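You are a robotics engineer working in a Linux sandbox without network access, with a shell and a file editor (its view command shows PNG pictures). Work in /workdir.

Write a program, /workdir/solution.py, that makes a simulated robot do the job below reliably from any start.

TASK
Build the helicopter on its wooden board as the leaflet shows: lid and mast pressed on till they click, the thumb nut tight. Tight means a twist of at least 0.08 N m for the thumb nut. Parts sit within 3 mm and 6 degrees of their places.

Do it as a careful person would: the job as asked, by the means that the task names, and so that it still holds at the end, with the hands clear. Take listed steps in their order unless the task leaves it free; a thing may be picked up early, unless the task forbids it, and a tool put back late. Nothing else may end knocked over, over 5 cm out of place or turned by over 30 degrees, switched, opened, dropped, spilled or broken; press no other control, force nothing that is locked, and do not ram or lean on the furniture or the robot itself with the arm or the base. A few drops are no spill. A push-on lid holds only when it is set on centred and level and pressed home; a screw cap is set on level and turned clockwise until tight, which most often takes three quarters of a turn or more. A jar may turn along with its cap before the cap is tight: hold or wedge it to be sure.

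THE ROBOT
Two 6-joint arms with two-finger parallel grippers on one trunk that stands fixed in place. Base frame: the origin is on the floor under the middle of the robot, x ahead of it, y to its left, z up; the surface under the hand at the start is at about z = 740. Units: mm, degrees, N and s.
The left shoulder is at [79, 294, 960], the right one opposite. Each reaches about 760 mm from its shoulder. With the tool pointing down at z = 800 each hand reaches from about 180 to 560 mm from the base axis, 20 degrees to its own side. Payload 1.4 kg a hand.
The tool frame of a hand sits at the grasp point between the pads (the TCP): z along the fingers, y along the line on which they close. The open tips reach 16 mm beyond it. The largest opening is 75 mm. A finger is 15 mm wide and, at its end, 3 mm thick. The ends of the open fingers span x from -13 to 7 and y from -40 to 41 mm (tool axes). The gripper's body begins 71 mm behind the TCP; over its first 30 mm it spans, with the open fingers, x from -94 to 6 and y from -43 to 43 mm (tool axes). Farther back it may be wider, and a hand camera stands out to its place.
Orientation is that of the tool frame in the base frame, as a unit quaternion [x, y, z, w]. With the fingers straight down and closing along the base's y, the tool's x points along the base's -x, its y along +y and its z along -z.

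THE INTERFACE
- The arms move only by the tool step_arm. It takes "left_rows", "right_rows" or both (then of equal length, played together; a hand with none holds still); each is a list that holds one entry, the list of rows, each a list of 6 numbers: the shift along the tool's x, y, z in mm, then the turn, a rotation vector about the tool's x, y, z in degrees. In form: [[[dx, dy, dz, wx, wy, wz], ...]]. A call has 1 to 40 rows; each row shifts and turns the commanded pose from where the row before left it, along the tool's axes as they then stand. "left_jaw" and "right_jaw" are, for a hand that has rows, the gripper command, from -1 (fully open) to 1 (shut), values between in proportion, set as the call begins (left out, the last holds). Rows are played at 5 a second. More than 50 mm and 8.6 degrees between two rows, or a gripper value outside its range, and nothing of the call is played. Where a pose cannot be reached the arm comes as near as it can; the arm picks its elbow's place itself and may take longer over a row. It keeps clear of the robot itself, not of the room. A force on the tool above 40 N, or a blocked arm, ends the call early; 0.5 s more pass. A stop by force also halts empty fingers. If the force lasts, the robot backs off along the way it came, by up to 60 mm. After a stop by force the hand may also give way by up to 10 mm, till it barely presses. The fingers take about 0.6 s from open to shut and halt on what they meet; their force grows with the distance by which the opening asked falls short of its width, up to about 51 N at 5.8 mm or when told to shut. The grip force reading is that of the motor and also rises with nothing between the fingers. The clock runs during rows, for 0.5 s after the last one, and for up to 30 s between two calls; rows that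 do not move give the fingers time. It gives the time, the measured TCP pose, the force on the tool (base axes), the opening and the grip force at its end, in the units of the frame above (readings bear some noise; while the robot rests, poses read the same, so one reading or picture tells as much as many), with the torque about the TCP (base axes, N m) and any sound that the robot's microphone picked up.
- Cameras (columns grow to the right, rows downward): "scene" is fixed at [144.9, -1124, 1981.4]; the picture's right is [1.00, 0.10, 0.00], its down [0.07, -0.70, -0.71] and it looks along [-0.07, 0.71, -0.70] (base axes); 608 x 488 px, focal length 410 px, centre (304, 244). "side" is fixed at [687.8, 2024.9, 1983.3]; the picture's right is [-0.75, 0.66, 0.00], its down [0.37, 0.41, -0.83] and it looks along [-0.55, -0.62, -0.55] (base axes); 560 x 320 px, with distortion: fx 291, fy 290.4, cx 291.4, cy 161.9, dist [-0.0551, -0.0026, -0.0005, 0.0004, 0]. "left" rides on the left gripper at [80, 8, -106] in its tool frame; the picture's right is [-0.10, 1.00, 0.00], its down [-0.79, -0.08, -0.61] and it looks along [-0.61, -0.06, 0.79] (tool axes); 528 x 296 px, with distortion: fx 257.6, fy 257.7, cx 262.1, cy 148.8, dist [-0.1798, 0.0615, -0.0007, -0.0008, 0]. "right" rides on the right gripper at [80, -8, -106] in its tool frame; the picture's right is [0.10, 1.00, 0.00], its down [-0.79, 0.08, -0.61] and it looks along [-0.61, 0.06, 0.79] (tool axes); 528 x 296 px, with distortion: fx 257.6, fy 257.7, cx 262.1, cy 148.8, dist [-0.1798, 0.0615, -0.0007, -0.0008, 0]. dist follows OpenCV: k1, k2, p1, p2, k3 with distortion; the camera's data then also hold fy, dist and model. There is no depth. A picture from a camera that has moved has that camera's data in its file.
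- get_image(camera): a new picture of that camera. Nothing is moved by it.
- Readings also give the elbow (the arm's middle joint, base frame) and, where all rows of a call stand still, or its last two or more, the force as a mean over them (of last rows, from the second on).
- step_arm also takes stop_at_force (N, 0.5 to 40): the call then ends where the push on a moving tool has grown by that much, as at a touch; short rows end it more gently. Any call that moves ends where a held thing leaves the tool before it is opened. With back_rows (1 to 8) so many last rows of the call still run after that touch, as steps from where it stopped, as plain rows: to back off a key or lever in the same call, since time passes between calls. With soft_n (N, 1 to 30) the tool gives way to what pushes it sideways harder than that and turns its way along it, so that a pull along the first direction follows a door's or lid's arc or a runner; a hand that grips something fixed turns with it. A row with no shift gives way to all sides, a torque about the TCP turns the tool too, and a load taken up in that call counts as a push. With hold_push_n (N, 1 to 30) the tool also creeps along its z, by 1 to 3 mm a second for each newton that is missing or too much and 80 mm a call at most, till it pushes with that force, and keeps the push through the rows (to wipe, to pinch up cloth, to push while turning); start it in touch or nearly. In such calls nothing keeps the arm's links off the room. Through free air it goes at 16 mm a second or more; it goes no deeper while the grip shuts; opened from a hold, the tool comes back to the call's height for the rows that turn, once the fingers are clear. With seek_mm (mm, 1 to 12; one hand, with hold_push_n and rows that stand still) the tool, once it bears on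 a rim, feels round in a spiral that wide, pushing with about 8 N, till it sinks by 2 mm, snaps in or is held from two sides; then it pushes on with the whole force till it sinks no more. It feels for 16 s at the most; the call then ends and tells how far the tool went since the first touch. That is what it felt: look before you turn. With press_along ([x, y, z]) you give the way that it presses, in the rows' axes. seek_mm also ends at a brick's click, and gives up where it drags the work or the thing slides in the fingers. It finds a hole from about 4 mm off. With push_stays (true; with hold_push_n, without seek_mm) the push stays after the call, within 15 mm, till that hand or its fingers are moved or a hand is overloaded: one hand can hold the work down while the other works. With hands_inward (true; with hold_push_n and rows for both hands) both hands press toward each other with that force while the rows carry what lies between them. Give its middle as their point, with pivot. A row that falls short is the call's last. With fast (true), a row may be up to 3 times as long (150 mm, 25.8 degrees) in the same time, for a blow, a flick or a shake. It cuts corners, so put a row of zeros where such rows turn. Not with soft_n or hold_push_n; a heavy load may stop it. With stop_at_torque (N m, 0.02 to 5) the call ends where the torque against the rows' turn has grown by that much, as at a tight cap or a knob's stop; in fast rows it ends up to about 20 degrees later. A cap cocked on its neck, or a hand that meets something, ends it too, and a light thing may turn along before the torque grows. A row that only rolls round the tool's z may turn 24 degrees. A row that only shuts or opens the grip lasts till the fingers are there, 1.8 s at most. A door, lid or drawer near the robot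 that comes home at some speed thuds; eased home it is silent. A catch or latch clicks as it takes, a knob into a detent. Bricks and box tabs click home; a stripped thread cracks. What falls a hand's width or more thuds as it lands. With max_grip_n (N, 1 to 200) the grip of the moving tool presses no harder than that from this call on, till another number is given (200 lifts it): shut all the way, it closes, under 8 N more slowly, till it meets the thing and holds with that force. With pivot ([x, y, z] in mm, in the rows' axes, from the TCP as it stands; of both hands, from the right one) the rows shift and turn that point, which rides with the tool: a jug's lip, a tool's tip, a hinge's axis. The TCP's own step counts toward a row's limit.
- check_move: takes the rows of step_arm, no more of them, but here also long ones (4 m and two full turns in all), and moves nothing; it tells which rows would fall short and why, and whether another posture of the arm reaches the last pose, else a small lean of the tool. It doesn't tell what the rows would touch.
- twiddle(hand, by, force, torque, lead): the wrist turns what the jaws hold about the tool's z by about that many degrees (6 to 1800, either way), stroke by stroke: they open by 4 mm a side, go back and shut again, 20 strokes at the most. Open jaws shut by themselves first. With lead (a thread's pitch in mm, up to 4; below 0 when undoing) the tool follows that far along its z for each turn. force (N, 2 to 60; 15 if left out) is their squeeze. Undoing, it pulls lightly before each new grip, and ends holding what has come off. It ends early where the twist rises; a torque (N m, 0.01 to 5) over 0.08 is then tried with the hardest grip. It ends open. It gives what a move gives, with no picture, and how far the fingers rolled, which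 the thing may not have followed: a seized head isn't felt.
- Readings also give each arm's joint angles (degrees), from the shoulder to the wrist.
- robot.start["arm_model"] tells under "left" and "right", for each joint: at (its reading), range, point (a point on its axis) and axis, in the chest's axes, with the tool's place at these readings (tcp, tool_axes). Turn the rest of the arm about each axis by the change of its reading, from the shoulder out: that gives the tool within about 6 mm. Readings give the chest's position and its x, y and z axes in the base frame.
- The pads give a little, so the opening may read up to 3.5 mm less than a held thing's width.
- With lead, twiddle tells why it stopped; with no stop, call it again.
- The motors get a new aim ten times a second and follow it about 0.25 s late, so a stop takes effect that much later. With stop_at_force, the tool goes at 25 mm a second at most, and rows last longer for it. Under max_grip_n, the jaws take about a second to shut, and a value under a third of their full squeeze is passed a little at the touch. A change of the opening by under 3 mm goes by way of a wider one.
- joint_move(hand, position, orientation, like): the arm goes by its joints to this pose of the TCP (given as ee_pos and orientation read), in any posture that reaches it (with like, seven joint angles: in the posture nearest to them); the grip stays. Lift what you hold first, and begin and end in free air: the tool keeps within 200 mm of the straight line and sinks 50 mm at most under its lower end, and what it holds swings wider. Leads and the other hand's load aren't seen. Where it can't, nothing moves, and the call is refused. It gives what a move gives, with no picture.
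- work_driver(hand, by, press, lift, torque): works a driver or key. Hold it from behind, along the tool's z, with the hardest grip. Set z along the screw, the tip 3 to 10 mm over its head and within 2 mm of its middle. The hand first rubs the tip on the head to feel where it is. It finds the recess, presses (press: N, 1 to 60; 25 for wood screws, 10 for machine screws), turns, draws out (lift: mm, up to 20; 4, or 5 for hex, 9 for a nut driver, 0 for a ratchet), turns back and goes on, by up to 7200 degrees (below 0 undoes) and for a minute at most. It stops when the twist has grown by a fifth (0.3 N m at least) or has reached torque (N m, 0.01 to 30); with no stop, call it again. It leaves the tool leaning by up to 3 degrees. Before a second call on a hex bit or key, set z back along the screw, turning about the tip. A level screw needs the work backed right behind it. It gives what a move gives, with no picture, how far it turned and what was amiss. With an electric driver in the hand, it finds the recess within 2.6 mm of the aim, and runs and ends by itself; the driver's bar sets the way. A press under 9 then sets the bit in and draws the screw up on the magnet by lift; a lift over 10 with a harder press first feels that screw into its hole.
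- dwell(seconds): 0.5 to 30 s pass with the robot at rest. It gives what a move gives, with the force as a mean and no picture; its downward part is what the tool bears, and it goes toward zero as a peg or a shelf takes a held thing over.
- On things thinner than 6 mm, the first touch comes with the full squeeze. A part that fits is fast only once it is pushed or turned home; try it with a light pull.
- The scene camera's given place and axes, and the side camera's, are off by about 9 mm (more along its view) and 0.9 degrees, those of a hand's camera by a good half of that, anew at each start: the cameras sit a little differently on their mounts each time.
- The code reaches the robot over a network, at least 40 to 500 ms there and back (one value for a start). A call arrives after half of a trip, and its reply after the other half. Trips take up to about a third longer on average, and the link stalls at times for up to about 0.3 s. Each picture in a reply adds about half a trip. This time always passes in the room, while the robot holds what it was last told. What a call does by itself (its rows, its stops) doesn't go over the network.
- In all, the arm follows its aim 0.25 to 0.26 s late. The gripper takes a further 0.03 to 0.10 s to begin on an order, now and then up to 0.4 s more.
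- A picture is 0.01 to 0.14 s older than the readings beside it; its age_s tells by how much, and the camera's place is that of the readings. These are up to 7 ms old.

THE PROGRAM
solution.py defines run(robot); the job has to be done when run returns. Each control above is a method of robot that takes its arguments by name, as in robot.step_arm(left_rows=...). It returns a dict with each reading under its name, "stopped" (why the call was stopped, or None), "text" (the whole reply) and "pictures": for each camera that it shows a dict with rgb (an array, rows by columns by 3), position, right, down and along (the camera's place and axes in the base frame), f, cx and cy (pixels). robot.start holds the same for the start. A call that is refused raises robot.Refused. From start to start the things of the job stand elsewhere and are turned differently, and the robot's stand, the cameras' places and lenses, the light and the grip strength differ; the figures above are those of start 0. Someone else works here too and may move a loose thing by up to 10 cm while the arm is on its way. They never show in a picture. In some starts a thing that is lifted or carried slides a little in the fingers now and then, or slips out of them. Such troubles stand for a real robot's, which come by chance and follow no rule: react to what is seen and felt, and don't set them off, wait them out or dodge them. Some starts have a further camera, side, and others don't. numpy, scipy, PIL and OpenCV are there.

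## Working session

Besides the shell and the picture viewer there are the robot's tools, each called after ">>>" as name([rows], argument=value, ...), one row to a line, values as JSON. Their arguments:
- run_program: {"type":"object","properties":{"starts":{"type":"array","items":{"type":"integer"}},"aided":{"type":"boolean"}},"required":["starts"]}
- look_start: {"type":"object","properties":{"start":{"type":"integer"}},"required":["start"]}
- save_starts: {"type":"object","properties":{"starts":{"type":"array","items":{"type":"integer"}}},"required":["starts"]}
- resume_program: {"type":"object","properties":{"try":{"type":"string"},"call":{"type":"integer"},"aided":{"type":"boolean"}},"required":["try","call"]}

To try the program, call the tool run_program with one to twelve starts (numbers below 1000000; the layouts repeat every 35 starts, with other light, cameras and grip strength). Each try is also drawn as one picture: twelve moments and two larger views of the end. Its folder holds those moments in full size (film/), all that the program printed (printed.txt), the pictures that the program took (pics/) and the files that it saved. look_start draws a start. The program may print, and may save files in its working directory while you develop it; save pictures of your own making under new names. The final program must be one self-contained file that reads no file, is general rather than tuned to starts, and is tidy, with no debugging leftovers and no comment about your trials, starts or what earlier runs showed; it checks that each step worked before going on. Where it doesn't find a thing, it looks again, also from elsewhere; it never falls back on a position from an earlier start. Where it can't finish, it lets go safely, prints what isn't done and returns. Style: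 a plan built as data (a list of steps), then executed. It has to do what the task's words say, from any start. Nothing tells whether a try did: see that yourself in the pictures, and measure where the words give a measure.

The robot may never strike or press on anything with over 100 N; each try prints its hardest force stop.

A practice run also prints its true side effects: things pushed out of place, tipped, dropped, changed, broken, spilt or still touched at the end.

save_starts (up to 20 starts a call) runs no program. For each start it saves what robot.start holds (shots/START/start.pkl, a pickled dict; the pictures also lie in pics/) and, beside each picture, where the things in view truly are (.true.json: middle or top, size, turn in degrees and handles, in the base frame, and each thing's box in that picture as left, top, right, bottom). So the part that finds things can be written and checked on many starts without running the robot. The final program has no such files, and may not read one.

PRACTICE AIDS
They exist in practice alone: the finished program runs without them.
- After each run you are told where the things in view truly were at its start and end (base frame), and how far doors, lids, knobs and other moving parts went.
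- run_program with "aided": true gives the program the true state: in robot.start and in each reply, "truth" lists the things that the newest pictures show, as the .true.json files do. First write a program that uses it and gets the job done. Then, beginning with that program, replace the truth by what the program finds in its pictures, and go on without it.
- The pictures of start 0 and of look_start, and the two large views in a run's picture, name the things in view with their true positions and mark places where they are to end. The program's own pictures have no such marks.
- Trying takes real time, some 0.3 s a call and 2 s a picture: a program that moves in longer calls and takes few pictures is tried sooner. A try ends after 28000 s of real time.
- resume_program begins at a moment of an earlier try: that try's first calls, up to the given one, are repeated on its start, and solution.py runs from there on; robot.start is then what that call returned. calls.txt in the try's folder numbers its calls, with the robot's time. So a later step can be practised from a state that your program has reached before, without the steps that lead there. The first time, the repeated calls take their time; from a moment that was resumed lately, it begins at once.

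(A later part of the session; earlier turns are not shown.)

```bash
cd /workdir && cat src/f_world.py src/g_arm.py
```

```text
# ---------------------------------------------------------------- estimation

STATES = 200


class Room:
    """The root of all frames. It keeps the covariance of their errors, as a Kalman filter does."""
    T = np.eye(4)

    def __init__(self):
        self.room, self.frames, self.P = self, [], np.zeros((STATES, STATES))

    def slope(self):
        return np.zeros((6, STATES))

    def enrol(self, frame, count):
        first = sum(len(f.slots) for f in self.frames)
        self.frames.append(frame)
        return np.arange(first, first + count)

    def mix(self, slots, rows, noise=0.0):
        """Makes the errors in the slots a linear mix of all errors, and adds fresh noise to them."""
        self.P[slots] = rows @ self.P
        self.P[:, slots] = self.P @ rows.T
        self.P[np.ix_(slots, slots)] += noise


class Frame:
    """An estimated pose that rides on another."""

    def __init__(self, parent, local, sigma):
        self.room = parent.room
        self.slots = self.room.enrol(self, len(sigma))
        self.put(parent, local, sigma)

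    @property
    def T(self):
        return self.parent.T @ self.local

    def put(self, parent, local, sigma):
        self.parent, self.local = parent, local
        self.room.mix(self.slots, np.zeros((len(sigma), STATES)), np.diag(np.square(sigma)))

    def own_slope(self):
        return np.eye(6)

    def slope(self):
        """The frame's step, in its own axes, for each of the errors."""
        H = carry(self.local) @ self.parent.slope()
        H[:, self.slots] += self.own_slope()
        return H

    def correct(self, step):
        self.local = self.local @ step_of(step)

    def seen_from(self, other):
        T = inv(other.T) @ self.T
        return T, self.slope() - carry(T) @ other.slope()

    def doubt(self, other):
        H = self.seen_from(other)[1]
        return H @ self.room.P @ H.T

    def ride(self, parent):
        """Stays where it is, and from now on moves with the new parent."""
        self.local, H = self.seen_from(parent)
        self.parent = parent
        self.room.mix(self.slots, H)

    def rename(self, twin):
        """Takes for its frame another one in which it looks the same."""
        self.room.mix(self.slots, carry(twin) @ np.eye(STATES)[self.slots])
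        self.local = self.local @ twin

    def loosen(self, sigma, about=np.eye(4)):
        """Allows that it has moved a little, in the axes of a pose within its own frame."""
        C = carry(inv(about)) * sigma
        self.room.P[np.ix_(self.slots, self.slots)] += C @ C.T

    def unroll(self, degrees, point, axis):
        """Allows that it has turned a little about an axis within its own frame."""
        step = degrees * np.r_[np.radians(np.cross(point, axis)), axis]
        self.room.P[np.ix_(self.slots, self.slots)] += np.outer(step, step)

    def observe(self, other, T, info, pull=0.0):
        """Takes in what is known, in information form, of its step from the pose T within the other frame."""
        P, done = self.room.P, np.zeros(STATES)
        for _ in range(2):
            now, H = self.seen_from(other)
            gain = P @ H.T @ np.linalg.inv(np.eye(6) + info @ H @ P @ H.T)
            step = gain @ (pull + info @ (H @ done - gap(T, now))) - done
            for frame in self.room.frames:
                frame.correct(step[frame.slots])
            done += step
        P = P - gain @ info @ H @ P
        self.room.P = (P + P.T) / 2

    def pin(self, other, T, sigma, about=np.eye(4)):
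        """Takes in that it lies at T within the other frame, so closely in the axes of a pose within its own."""
        C = carry(about) / np.array(sigma)[:, None]
        self.observe(other, T, C.T @ C)


class Tool(Frame):
    """Where a tool truly is. The readings miss the joints' zeros, their sag, and play that changes as the arm moves."""
    ZEROS, SAG = (1, 1, 1, 3, 3, 3), (0.3, 0.3, 2, 2)
    PLAY = np.array([0.15, 0.08, 0.08, 0.15, 0.2, 0.2, 0.4, 0.4, 0.4, 0.1, 0.1, 0.1])

    def __init__(self, room, chain, q):
        self.chain, self.q, self.errors = chain, q, np.zeros(22)
        self.foot = pose(chain.point[0])
        base = Frame(room, self.foot, (8, 8, 6, 0.6, 0.6, 0.1))
        super().__init__(base, self.model(q), np.r_[self.ZEROS, self.SAG, self.PLAY])

    def bend(self, q):
        """By how much the joints differ from their readings."""
        return self.errors[:6] + np.r_[0, self.errors[6:10], 0] * self.chain.weight(q) + self.errors[10:16]

    def model(self, q):
        return inv(self.foot) @ self.chain.forward(q + self.bend(q)) @ step_of(self.errors[16:])

    def own_slope(self):
        J = self.chain.jacobian(self.q + self.bend(self.q))
        return np.c_[J, (J * self.chain.weight(self.q))[:, 1:5], J, np.eye(6)]

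    def correct(self, step):
        self.errors += step
        self.local = self.model(self.q)

    def read(self, q, jolt=0.0):
        change = np.abs(q - self.q)
        keep = np.full(12, np.exp(-change.max() / 15 - jolt))
        keep[0] *= np.exp(-change[0] / 0.7)
        slots = self.slots[10:]
        self.room.mix(slots, keep[:, None] * np.eye(STATES)[slots], np.diag((1 - keep ** 2) * self.PLAY ** 2))
        self.errors[10:] *= keep
        self.q, self.local = q, self.model(q)

    def at(self, q):
        return self.parent.T @ self.model(q)

    def roughly_for(self, T):
        """About the joint readings that put the tool at a pose, or at each of a stack of poses."""
        return self.chain.inverse(self.foot @ inv(self.parent.T) @ T @ inv(step_of(self.errors[16:]))) - self.errors[:6]

    def readings_for(self, T):
        true = self.roughly_for(T) + self.errors[:6]
        return true if np.isnan(true).any() else true - self.bend(true - self.bend(true))


class Thing(Frame):
    def __init__(self, room, name):
        super().__init__(room, np.eye(4), np.zeros(6))
        self.name, self.kind, self.shape = name, KINDS[name], KINDS[name].shape
        self.known = self.built = False
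        self.oriented, self.relays = True, 0
        self.match = 0.0  # the best that it has matched a picture since it was last missed
        self.lift = 25.0 if self.kind.stands else 35.0  # how far it is lifted straight up

    def lies_at(self, T, mm, degrees):
        """It stands upright on the table, about there."""
        self.put(self.room, T, (mm, mm, 0.15, 0.1, 0.1, degrees if self.kind.period else 0))
        self.known = True

    def take_in(self, camera, fit):
        keep = np.r_[np.ones(5), self.kind.period > 0]
        self.observe(camera, fit.expected, fit.info * np.outer(keep, keep), fit.pull * keep)
        self.match = max(self.match, fit.match)


# ---------------------------------------------------------------- arms


class Trouble(Exception):
    """Something did not go as planned."""


def reading(reply, hand):
    return pose(reply[hand + "_ee_pos"], Rotation.from_quat(reply[hand + "_orientation"]).as_matrix())


def camera_pose(picture):
    return pose(picture["position"], Rotation.from_matrix(np.c_[picture["right"], picture["down"], picture["along"]]).as_matrix())


class Arm:
    """An arm with its gripper and camera. It aims at true poses, by way of the joint readings that they take."""

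    def __init__(self, robot, room, hand, sounds):
        start = robot.start
        self.robot, self.hand, self.chain, self.sounds = robot, hand, Chain(start, hand), sounds
        self.command, self.lead = reading(start, hand), np.zeros(6)  # the lead is what the command needs over the reading
        self.in_step = True  # whether the robot's own commanded pose is known to be this one
        self.tool = Tool(room, self.chain, self.chain.inverse(self.command))
        self.mount = inv(self.command) @ camera_pose(start["pictures"][hand])
        self.camera = Frame(self.tool, self.mount, (3.5, 3.5, 6, 0.5, 0.5, 0.5))
        self.view = View(start["pictures"][hand], self.camera.T)
        self.opening, self.load, self.hold = start[hand + "_gripper_width"], None, None
        self.force = np.array(start[hand + "_ft_force"])
        self.failures = []  # tool poses at which a grasp or a fit has failed
        self.outward = np.sign(self.chain.point[0, 1])
        self.home = pose((270, 440 * self.outward, 1010), turn((0, 0, 35 * self.outward)) @ DOWN)

    @property
    def q(self):
        return self.tool.q

    def read(self, T):
        q = self.chain.inverse(T)
        if not np.isnan(q).any():
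            self.tool.read(q)

    def picture(self):
        picture = self.robot.get_image(camera=self.hand)["pictures"][self.hand]
        self.read(camera_pose(picture) @ inv(self.mount))
        self.view = View(picture, self.camera.T)
        return self.view

    def play(self, path, opening=None, rest=1, learn=0.6, **options):
        """Commands joint readings, one for each row. In free air it learns from where the arm comes to rest."""
        if not (self.chain.margin(np.reshape(path, (-1, 6))) > -3).all():
            raise Trouble(f"the {self.hand} arm cannot reach")
        if opening is not None:
            options[self.hand + "_jaw"] = float(np.clip(1 - 2 * opening / WIDEST, -1, 1))
        rows = []
        for q in path:
            start, self.command = self.command, self.chain.forward(q) @ step_of(self.lead)
            count = int((np.linalg.norm(gap(start, self.command).reshape(2, 3), axis=1) / (49, 8.4)).max()) + 1
            poses = [blend(start, self.command, k / count) for k in range(count + 1)]
            rows += [gap(A, B).tolist() for A, B in zip(poses, poses[1:])]
        rows += [[0.0] * 6] * rest
        for first in range(0, len(rows), 40):
            reply = self.robot.step_arm(**{self.hand + "_rows": [rows[first:first + 40]]}, **options)
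            now = reading(reply, self.hand)
            self.read(now)
            self.opening, self.force = reply[self.hand + "_gripper_width"], np.array(reply[self.hand + "_ft_force"])
            self.sounds.update({sound: str(reply.get("heard")).count(sound) for sound in ("snap", "pop")})
            why = reply["stopped"] or next((value for key, value in reply.items() if "out of reach" in key), None)
            if why:
                self.command, self.lead, self.in_step = now, np.zeros(6), False
                if "stop_at_torque" in options and reply["stopped"]:
                    return reply["stopped"]
                raise Trouble(f"the {self.hand} arm was stopped: {why}")
        lag = gap(now, self.command)
        if learn and not self.in_step:
            self.command, self.in_step = now, norm(self.force) < 8
        elif learn and (norm(lag[:3]) > 12 or norm(lag[3:]) > 4):
            self.in_step = False
            raise Trouble(f"the {self.hand} arm is held back by {norm(lag[:3]):.0f} mm")
        else:
            self.lead += learn * (lag - self.lead)

    def steer(self, stops, pace=1.0, **options):
        """Goes by way of joint readings, easing into and out of each."""
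        path = []
        for here, there in zip([self.q, *stops], stops):
            if not self.chain.margin(there) > -3:
                raise Trouble(f"the {self.hand} arm cannot reach")
            line = [self.chain.forward(here + s * (there - here)) for s in np.linspace(0, 1, 7)]
            steps = np.array([gap(A, B) for A, B in zip(line, line[1:])]).reshape(6, 2, 3)
            count = int(np.ceil(max((6 * np.linalg.norm(steps, axis=2) / (42, 7.5)).max(), np.abs(there - here).max() / 8) / pace))
            speeds = np.r_[0.3, 0.7, np.ones(count - 2), 0.7, 0.3] if count > 1 else np.ones(1)
            path += [here + s * (there - here) for s in np.cumsum(speeds) / speeds.sum()]
        self.lead *= 0.3
        self.play(path, **options)

    def glide(self, T, stride=8.0, **options):
        """Moves the tool in a straight line, by so many millimetres for each row."""
        start, miss = self.tool.T, gap(self.tool.T, T)
        count = int(max(norm(miss[:3]), 3 * norm(miss[3:])) / stride) + 1
        self.play([self.tool.readings_for(blend(start, T, (k + 1) / count)) for k in range(count)], **options)

    def settle(self, T, within=1.2):
        """Glides to a pose, and nudges the tool if its pads come to rest too far off. It eases off what it comes down on."""
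        free, lead = self.force[2], self.lead.copy()
        for _ in range(3):
            if norm(apply(self.tool.T, PAD) - apply(T, PAD)) > within or norm(gap(self.tool.T, T)[3:]) > 1.5:
                self.glide(T)
                if self.force[2] - free > 8:
                    self.lead = lead
                    return self.glide(raised(T, self.tool.T[2, 3] - T[2, 3] + 1), learn=0)

    def wiggle(self, start, rise, sway=2.2):
        """Moves up or down from a pose while swaying to all sides, so that a part on a peg or rod does not bind."""
        lean = start[:3, 2] * (1, 1, 0)
        forth = unit(lean + 0.01 * X)
        sways = [s * sway * way for way in (forth, np.cross(UP, forth)) for s in (1, 0, -1, 0)]
        count = 4 * int(np.ceil(max(abs(rise) / 6, 2)))
        shifts = [rise * (k + 1) / count * UP + np.sign(rise) * 2 * lean + sways[k % 8] for k in range(count)]
        self.play([self.tool.readings_for(shifted(start, d)) for d in shifts], learn=0)

    def bear_down(self, T, force):
        """Commands the joints so far past a pose that the pads push straight down there with a force."""
        torques = self.chain.torques(self.q, apply(self.tool.T, PAD), -force * UP)
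        self.play([self.tool.readings_for(T) + np.degrees(torques / STIFFNESS)], learn=0)

    def jaws(self, opening, force=200):
        self.play([], opening, rest=4, learn=0, max_grip_n=force)

    def links(self, q):
        shift = self.tool.parent.T @ inv(self.tool.foot)
        return list(zip(self.chain.links, shift @ self.chain.moves(q + self.tool.errors[:6])[1:4]))

    def bodies(self):
        """All that moves with the arm, as it stands."""
        return gripper(self.tool.T, self.opening) + self.links(self.q) + ([(self.load.shape, self.load.T)] if self.load else [])

    def strain(self, T):
        """A cost for each of a stack of tool poses, which grows toward the ends of the joints' travel."""
        margin = self.chain.margin(self.tool.roughly_for(T))
        return np.where(margin > 5, (np.maximum(24 - margin, 0) / 12) ** 2, np.inf)

    def room_at(self, T, opening, obstacles, load=(), reach=20.0):
        """How much room the arm has, up to the reach, with its tool at a pose. The load is in the tool's frame."""
        q = self.tool.roughly_for(T)
        if not self.chain.margin(q) > -2:
            return -1.0
        hand, links = gripper(T, opening) + [(shape, T @ local) for shape, local in load], self.links(q)
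        reach = min(reach, *(apply(P, shape.corners)[:, 2].min() - TABLE for shape, P in hand + links[2:]))
        trunk = [(TRUNK, self.tool.parent.T @ inv(self.tool.foot))]
        for bodies, others in ((hand + links, obstacles), (hand + links[2:], trunk), (hand, links[:1])):
            reach = clearance(bodies, others, reach) if reach > 0 else -1.0
        return reach
```

```bash
cd /workdir && cat src/h_bench.py src/i_route.py
```

```text
# ---------------------------------------------------------------- looking and travelling

INVENTORY = ["board", "holder", "leaflet", "fuselage", "lid", "mast", "red rotor", "blue rotor", "panel", "nut"] + 2 * ["cell", "spacer"] + 4 * ["leg"]
MATCHED, SURPRISING = 0.3, 40.0
REACHING = np.array([1, 1, 1, 0.6, 0.5, 0.4])  # how far each joint swings the hand, compared with the first


class Bench:
    """Both arms and all things."""

    def __init__(self, robot):
        self.room, self.sounds = Room(), collections.Counter()
        self.arms = [Arm(robot, self.room, hand, self.sounds) for hand in ("left", "right")]
        self.things = [Thing(self.room, name) for name in INVENTORY]
        self.board, self.holder, self.leaflet = self.things[:3]
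        self.hints = collections.defaultdict(list)
        for leg, y in zip(self.things[-4:], HOLDER_PEGS):
            leg.put(self.holder, flat(0, y, 0), (0.4, 0.4, 0.2, 0.5, 0.3, 1.5))
            leg.known = True

    def named(self, name):
        return [t for t in self.things if t.name == name]

    def other(self, arm):
        return self.arms[1 - self.arms.index(arm)]

    def latched(self):
        """How many catches have clicked and not popped open again."""
        return self.sounds["snap"] - self.sounds["pop"]

    def holding(self, thing):
        return next((arm for arm in self.arms if arm.load is thing), None)

    def placed(self):
        return [t for t in self.things if t.known and (t.parent is not self.holder or self.holder.known)]

    def resting(self, *but):
        return [t for t in self.placed() if t not in but and not self.holding(t)]

    def unsure(self, name):
        return [t for t in self.named(name) if t.match < SURE and not t.built and not self.holding(t)]

    def note_spread(self):
        """Notes how far the things spread in x and y, since the table reaches at least that far."""
        feet = np.vstack([apply(t.T, t.shape.corners[t.shape.corners[:, 2] < 6]) for t in self.resting(self.leaflet)])
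        self.spread = np.array([feet.min(0), feet.max(0)])[:, :2]

    def fixtures(self, *but):
        return [(t.shape, t.T) for t in self.resting(*but)]

    def robot_screens(self, arm, T, opening):
        return [(*body, 1.5) for body in gripper(T, opening)[:1] + self.other(arm).bodies()[:5]] + [(BEAM, np.eye(4), 12)]

    def screens(self, arm, thing, T, opening):
        """All that may hide a thing from the camera of an arm whose tool is at T."""
        return self.robot_screens(arm, T, opening) + [(t.shape, t.T, 0.3) for t in self.placed() if t not in (thing, self.leaflet)]

    def fit(self, arm, thing):
        """Fits a thing in the arm's last picture and takes it in if it matches. None tells that too little of it shows."""
        view, expected = arm.view, thing.T
        view.T = arm.camera.T
        leeway = carry(pose(-thing.shape.middle)) * (0.8, 0.8, 0.8, 0.3, 0.3, 0.5)
        fit = Fit(view, thing.shape, expected, thing.doubt(arm.camera) + leeway @ leeway.T, self.screens(arm, thing, arm.tool.T, arm.opening))
        if fit.seen < 18:
            return None
        if fit.match < MATCHED or fit.surprise > SURPRISING:
            thing.match = 0.0
            return False
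        thing.take_in(arm.camera, fit)
        return True

    def study(self, arm, *wanted):
        """Fits the things in the arm's last picture, the best known first. Tells for each wanted one whether it is there."""
        near = [t for t in self.placed() if t is not self.leaflet
                and (t in wanted or norm(t.T[:3, 3] - arm.view.T[:3, 3]) < 400 + t.shape.radius)]
        found = {t: self.fit(arm, t) for t in sorted(near, key=lambda t: np.trace(t.doubt(self.room)) / t.shape.radius ** 2)}
        return [found.get(t) for t in wanted]

    def look(self, arm, *wanted):
        arm.picture()
        return self.study(arm, *wanted)

    def learn_mount(self, arm):
        """Finds the open fingers in a picture, which tells how the arm's camera sits."""
        arm.picture()
        for _ in range(2):
            arm.view.T = arm.camera.T
            expected = arm.tool.T
            fit = Fit(arm.view, jaws(round(arm.opening)), expected, arm.tool.doubt(arm.camera))
            if fit.match > MATCHED:
                arm.tool.observe(arm.camera, inv(arm.view.T) @ expected, fit.info, fit.pull)
                return

    def path(self, arm, T, opening, spare=18.0):
        """Joint readings by way of which the arm gets to a tool pose with room to spare, or None."""
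        obstacles = self.fixtures() + self.other(arm).bodies()
        load = [(arm.load.shape, arm.load.local)] if arm.load else []
        ends, rng = np.array([arm.q, arm.tool.readings_for(T)]), np.random.default_rng(0)
        if not arm.chain.margin(ends[1]) > 0:
            return None
        rooms = np.array([arm.room_at(arm.tool.at(q), opening, obstacles, load) for q in ends])
        if rooms[1] < 0.5:
            return None

        def free(q):
            needed = min(spare, *(rooms - 1 + np.abs(q - ends).max(1) * spare / 26))
            return needed < 0 or arm.room_at(arm.tool.at(q), opening, obstacles, load, needed) >= needed

        def clear(A, B):
            shares = np.linspace(0, 1, int(np.abs((B - A) * REACHING).max() * 6 / spare) + 3)[1:-1]
            return all(free(A + s * (B - A)) for s in rng.permutation(shares))

        stops = [arm.tool.readings_for(arm.home)] + [np.r_[q[0], -15, 85, 75, 90, q[5]] for q in ends]
        for q in ends:
            tool = arm.tool.at(q)
            inward = unit((arm.chain.point[0] - tool[:3, 3]) * (1, 1, 0))
            stops += [arm.tool.roughly_for(shifted(tool, up * UP + pull * inward)) for up in (35, 90, 170) for pull in (-50, 0, 50, 120)]
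            stops += [arm.tool.roughly_for(backed(tool, d)) for d in (50, 120)]
        shares = np.clip(rng.uniform(-0.5, 1.5, (60, 6)), 0, 1)
        stops += list(ends[0] + shares * (ends[1] - ends[0]) + rng.normal((0, -10, -10, 0, 0, 0), 12, (60, 6)))
        stops = np.vstack([ends, *(q for q in stops if arm.chain.margin(q) > 4)])
        lengths, good = np.linalg.norm((stops[:, None] - stops) * REACHING, axis=2) + 8, {(0, 0), (1, 1)}
        for _ in range(400):
            before, route = dijkstra(lengths, indices=0, return_predecessors=True)[1], [1]
            while route[0] > 0:
                route.insert(0, before[route[0]])
            if route[0] < 0:
                break
            for a, b in [*zip(route, route), *zip(route, route[1:])]:
                if (a, b) in good or (free(stops[a]) if a == b else clear(stops[a], stops[b])):
                    good.add((a, b))
                else:
                    lengths[slice(None) if a == b else a, b] = np.inf
                    break
            else:
                return list(stops[route[1:]])
        return None

    def travel(self, arm, T, opening=None):
        """Takes the tool to a pose through free air; the other arm makes way if it has to."""
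        width = arm.opening if opening is None else opening
        path = self.path(arm, T, width)
        if path is None and not self.other(arm).load and T is not arm.home:
            self.park(self.other(arm))
            path = self.path(arm, T, width)
        path = path or self.path(arm, T, width, 8.0)
        if path is None:
            raise Trouble(f"the {arm.hand} arm finds no free way")
        self.follow(arm, path, opening)

    def follow(self, arm, path, opening):
        """Goes along a path. The jaws move on the way, or at its end if they have no room where it begins."""
        cramped = opening is not None and arm.room_at(arm.tool.T, max(opening, arm.opening), self.fixtures(), reach=4) < 4
        arm.steer(path, 0.7 if arm.load else 1.0, rest=2, opening=None if cramped else opening)
        if cramped:
            arm.jaws(opening)

    def park(self, arm):
        if norm(gap(arm.tool.T, arm.home)) > 30:
            self.travel(arm, arm.home)

    def watch(self, arm, point, subjects, across, keep_off, distances=(185, 225, 275, 340), rises=(12, 22, 34, 48, 62)):
        """Takes an empty hand to where its camera shows the subjects well, looking at a point from across a direction."""
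        view, cameras, costs = copy.copy(arm.view), [], []
        for distance, heading, rise, roll in itertools.product(distances, range(0, 360, 15), rises, (-35, 0, 35)):
            sight = turn((0, 0, heading)) @ turn((0, rise, 0)) @ X
            level = unit(np.cross(UP, sight))
            R = np.c_[level, np.cross(sight, level), sight] @ turn((0, 0, roll)) @ turn((-12, 0, 0))
            cameras.append(pose(point - distance * sight, R))
            costs.append(distance / 90 + 3 * (unit(sight[:2]) @ unit(across[:2])) ** 2 + abs(rise - np.median(rises) + 6) / 30 + abs(roll) / 150)
        tools = np.array(cameras) @ inv(arm.camera.local)
        costs = costs + 0.5 * arm.strain(tools)
        obstacles, best = self.fixtures() + self.other(arm).bodies() + keep_off, []
        for k in np.argsort(costs):
            if costs[k] > min(best, default=(20,))[0]:
                break
            if arm.room_at(tools[k], WIDEST, obstacles, reach=30) >= 25:
                view.T = cameras[k]
                shown = [len(Edges(view, t.shape, t.T, self.screens(arm, t, tools[k], WIDEST), 150).P) for t in subjects]
                best.append((costs[k] + sum(60 / (n + 5) for n in shown), k))
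        for _, k in sorted(best)[:4]:
            path = self.path(arm, tools[k], WIDEST)
            if path:
                self.follow(arm, path, WIDEST)
                return True
        return False


# ---------------------------------------------------------------- choosing grasps

APPROACH, HOVER = 45.0, 22.0  # how far from a grasp, and from a first touch, travel ends
TIGHT = 1.6

# How an arm holds a thing: the tool's pose on it, the width there, the axis in the tool about which it may roll,
# and whether that is firm enough for fitting; then by how much it is turned in its place, and how far it is let slide.
Hold = collections.namedtuple("Hold", "cost arm grasp width spindle firm spin drop", defaults=(0, 0))


def crowding(room):
    return np.inf if room < TIGHT else (max(7 - room, 0) / 4) ** 2


def cheapest(bounds, extra, tries=400):
    """The index with the least bound plus extra cost, and that sum; the extra is worked out only where it can matter."""
    best = np.inf, None
    for flat_index in np.argsort(bounds, axis=None)[:tries]:
        index = np.unravel_index(flat_index, bounds.shape)
        if bounds[index] >= best[0] - 0.25:
            break
        best = min(best, (bounds[index] + extra(*index), index), key=lambda pair: pair[0])
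    return best


class Options:
    """What each grasp of one arm on a thing costs, at the places where the thing is or may be."""

    def __init__(self, bench, arm, thing, step, goal, afresh=False, coming=()):
        self.arm, self.thing, self.step, self.kind = arm, thing, step, thing.kind
        self.fixtures, self.goals = bench.fixtures(thing) + list(coming), np.array(thing.kind.twins(goal))
        self.tower = [(shape, T) for shape, T in self.fixtures if T[2, 3] > TABLE + 95]
        self.giver = None if afresh else bench.holding(thing)
        if self.giver is arm:
            self.grasps, self.width, self.spindle, self.firm = (np.array([v]) for v in (inv(thing.local), *arm.hold[3:6]))
            self.cost, self.taking = np.zeros((2, 1))
        else:
            kind = thing.kind
            self.grasps, self.width, self.spindle, self.firm, self.cost = kind.grasps, kind.width, kind.spindle, kind.firm, kind.cost
            self.taking = self.strain(thing.T, 0 if self.giver else thing.lift) + self.shunned(thing.T)
        self.fitting = np.where(self.firm, [self.strain(T, step.depth + HOVER) + self.lean(T) + self.shunned(T) for T in self.goals], np.inf)
        for name in ("take_room", "fit_room", "takers", "fitters"):
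            setattr(self, name, functools.lru_cache(None)(getattr(self, name)))

    def lean(self, T):
        return (1 + (T @ self.grasps)[:, 2, 2]) * 3

    def shunned(self, T):
        """A cost for grasps that would put the tool near a pose at which it has failed before."""
        tools = T @ self.grasps
        return sum(4 * np.exp(-(((tools - failed)[:, :3] * (3, 3, 3, 0.025)) ** 2).sum((1, 2))) for failed in self.arm.failures)

    def strain(self, T, lift, which=slice(None)):
        """The strain of the grasps with the thing at a pose or a stack of them, on the way in, and lifted."""
        tools = T[..., None, :, :] @ self.grasps[which]
        cost = self.arm.strain(tools)
        good = np.isfinite(cost)
        others = [tools[good] @ pose(-APPROACH * UP), pose(lift * UP) @ tools[good]]
        cost[good] = np.max([cost[good], *(0.5 * self.arm.strain(other) for other in others)], axis=0)
        return cost

    def own_room(self, g):
        return 0.0 if self.giver is self.arm else self.kind.grasp_room(g)

    def way_room(self, T, g, slack, obstacles):
        room = 7.0
        for d in (0, 15, APPROACH):
            if room >= TIGHT:
                room = self.arm.room_at(backed(T @ self.grasps[g], d), self.width[g] + slack, obstacles, reach=room)
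        return room

    def take_room(self, g):
        if self.giver is self.arm or self.own_room(g):
            return self.own_room(g)
        if self.giver:
            return crowding(self.way_room(self.thing.T, g, PICK_SLACK, self.fixtures + self.giver.bodies()[:5]) - 2)
        return self.place_room(self.thing.T, g)

    def place_room(self, T, g):
        """The cost of a grasp at a place away from the board; the arm should pass the mast and the rotors with room to spare."""
        cost, tool, room = crowding(self.way_room(T, g, PICK_SLACK, self.fixtures)), T @ self.grasps[g], 40.0
        if self.tower and np.isfinite(cost):
            for near in (tool, backed(tool, APPROACH), raised(tool, 50), raised(tool, 110)):
                room = clearance(gripper(near, self.width[g]) + self.arm.links(np.nan_to_num(self.arm.tool.roughly_for(near))), self.tower, room)
        return cost + ((40 - room) / 8) ** 2

    def fit_room(self, twin, g):
        """The cost of putting the thing in its place, and from how high above it the jaws let it slide down."""
        best, T = (np.inf, 0), self.goals[twin]
        entering = raised(T, self.step.depth) @ self.grasps[g]
        if not self.own_room(g) and self.arm.room_at(entering, self.width[g], self.fixtures, reach=2) >= TIGHT:
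            for drop in (0, 3, 6, 9, 12, 16, 20, 25, 30):
                if drop <= self.step.drop and drop / 12 < best[0]:
                    best = min(best, (drop / 12 + crowding(self.way_room(raised(T, drop), g, RELEASE_SLACK, self.fixtures)), drop))
        return best

    def hold(self, cost, g, *fitting):
        return Hold(cost, self.arm, self.grasps[g], self.width[g], self.spindle[g], self.firm[g], *fitting)

    def direct(self):
        """The best grasp that serves both for taking the thing and for fitting it."""
        cost, index = cheapest(self.fitting + self.taking + self.cost,
                               lambda twin, g: self.take_room(g) + (self.fit_room(twin, g)[0] if np.isfinite(self.take_room(g)) else 0), 3000)
        return self.hold(cost, index[1], index[0] * (self.kind.period or 15), self.fit_room(*index)[1]) if index else None

    def shortlist(self, bounds, extra, count=24, apart=0.19):
        """These options, some of their best grasps that differ well from each other, and the costs of those."""
        chosen, wanted = {}, np.isfinite(bounds)
        for g in np.argsort(bounds):
            if wanted[g] and len(chosen) < count and np.isfinite(extra(g)):
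                chosen[g] = bounds[g] + extra(g)
                wanted &= np.abs((self.grasps - self.grasps[g])[:, :3] * (1, 1, 1, 0.02)).max((1, 2)) > apart
        return self, np.array(list(chosen), int), np.array(list(chosen.values()))

    def takers(self):
        return self.shortlist(self.taking + self.cost, self.take_room, *(() if self.kind.stands else (80, 0.33)))

    def fitters(self):
        return self.shortlist(self.fitting.min(0) + self.cost, lambda g: self.fit_room(self.fitting[:, g].argmin(), g)[0])

    def carriers(self):
        """Grasps from which the thing can be passed on."""
        mixed = np.random.default_rng(0).random(len(self.cost))
        askew = np.abs(self.spindle[:, 2]) if not self.kind.stands else 0
        return self.shortlist(np.where(askew < 0.6, self.cost / 4 + mixed, np.inf), self.own_room, 48, 0.45)


def table_places(bench, thing, coming):
    """Free places on the table, within the spread of the things as they stood at first."""
    corner, cell = np.array([-100.0, -1000.0]), 4.0
    free = np.ones((500, 350), np.uint8)
    for shape, T in bench.fixtures(thing) + list(coming):
        cv2.fillConvexPoly(free, cv2.convexHull(((apply(T, shape.corners)[:, :2] - corner) / cell).astype(np.int32)), 0)
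    room = cell * cv2.distanceTransform(free, cv2.DIST_L2, 5)
    (x0, y0), (x1, y1) = np.clip(bench.spread + [[22], [-22]], (215, -560), (560, 560))
    places = np.array([flat(x, y, TABLE, yaw) for x in np.arange(x0, x1, 30) for y in np.arange(y0, y1, 35)
                       for yaw in range(0, thing.kind.period or 1, 15)])
    outline = np.c_[thing.shape.skin[::8], np.ones(len(thing.shape.skin[::8]))]
    u, v = ((places[:, :2] @ outline.T - corner[:, None]) / cell).astype(int).transpose(1, 0, 2)
    return places[room[v, u].min(1) > 28]


def air_places():
    turns = Rotation.random(250, random_state=0).as_matrix()
    return np.array([pose((x, y, z), R) @ pose((-45, 0, -60)) for x, y, z in ((270, 0, 930), (330, 0, 1000), (250, 0, 1040)) for R in turns])


@functools.lru_cache(None)
def hands_apart(grasp, width, other_grasp, other_width):
    """The room between two hands on one thing, also while one of them comes or goes."""
    A, B = (np.frombuffer(g).reshape(4, 4) for g in (grasp, other_grasp))
    room = 20.0
    for a, b in ((0, 0), (0, 25), (25, 0)):
        if room > 12:
            room = clearance(gripper(backed(A, a), width + PICK_SLACK), gripper(backed(B, b), other_width + PICK_SLACK), room)
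    return room


def relay_bounds(givers, takers, places):
    """The least cost for each place, each grasp of a first shortlist and each of a second."""
    (first, a, a_cost), (second, b, b_cost) = givers, takers
    lift = 25 * first.kind.stands
    bounds = (first.strain(places, lift, a) + a_cost)[:, :, None] + (second.strain(places, lift, b) + b_cost)[:, None] + 4
    if not first.kind.stands:
        for i, j in np.argwhere(np.isfinite(bounds).any(0)):
            room = hands_apart(first.grasps[a[i]].tobytes(), first.width[a[i]], second.grasps[b[j]].tobytes(), second.width[b[j]])
            bounds[:, i, j] += crowding(room - 13)
    return bounds


def relay(givers, takers, places):
    """From two shortlists: the best grasp of a first arm, a place to bring the thing to, and the grasp that takes it on there."""
    (first, a, _), (second, b, _) = givers, takers

    @functools.lru_cache(None)
    def room(options, place, g):
        return options.place_room(places[place], g)

    def extra(place, i, j):
        cost = room(first, place, a[i]) + room(second, place, b[j])
        if np.isfinite(cost) and not first.kind.stands:
            tool = places[place] @ first.grasps[a[i]]
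            giver = gripper(tool, first.width[a[i]]) + first.arm.links(first.arm.tool.roughly_for(tool))
            cost += crowding(second.way_room(places[place], b[j], PICK_SLACK, giver) - 5)
        return cost

    cost, index = cheapest(relay_bounds(givers, takers, places), extra, 3000)
    return index and (first.hold(cost, a[index[1]]), places[index[0]], second.hold(cost, b[index[2]]))


def leading_to(options, takers, places):
    """A shortlist of grasps from which one of another shortlist can take over."""
    _, grasps, costs = options.carriers()
    costs = relay_bounds((options, grasps, costs), takers, places).min((0, 2), initial=np.inf)
    best = np.argsort(costs)[:min(14, np.isfinite(costs).sum())]
    return options, grasps[best], costs[best]


def next_move(bench, thing, step, goal, coming=()):
    """The grasp with which the thing goes on; unless it goes straight to its goal, also where and how it is taken over.
    The coming bodies are those that will have been built up before it goes there."""
    options = [Options(bench, arm, thing, step, goal) for arm in bench.arms]
    giver, stands = bench.holding(thing), thing.kind.stands
    afresh = {o: Options(bench, o.arm, thing, step, goal, True, coming) if o.arm is giver or coming else o for o in options}
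    direct = [(afresh[o] if coming else o).direct() for o in options if not (giver and (coming or stands and giver is not o.arm))]
    moves = [(hold._replace(cost=hold.cost - 4 * (hold.arm is giver)), None, None) for hold in direct if hold]
    if min((hold.cost for hold, *_ in moves), default=np.inf) > 8 + 20 * thing.relays:
        places = table_places(bench, thing, coming) if stands else air_places()
        pairs = [(a, b) for a in options for b in options if giver in (None, a.arm) and (stands or a is not b)]
        onward = {o: afresh[o].fitters() for o in options}
        for _ in range(3):
            moves += filter(None, [relay(a.takers(), onward[b], places) for a, b in pairs])
            if moves:
                break
            onward = {a: afresh[a].carriers() if stands else leading_to(afresh[a], onward[b], places) for a, b in (options, options[::-1])}
    if not moves:
        raise Trouble(f"no grasp of the {thing.name} is within reach")
    return min(moves, key=lambda move: move[0].cost)
```

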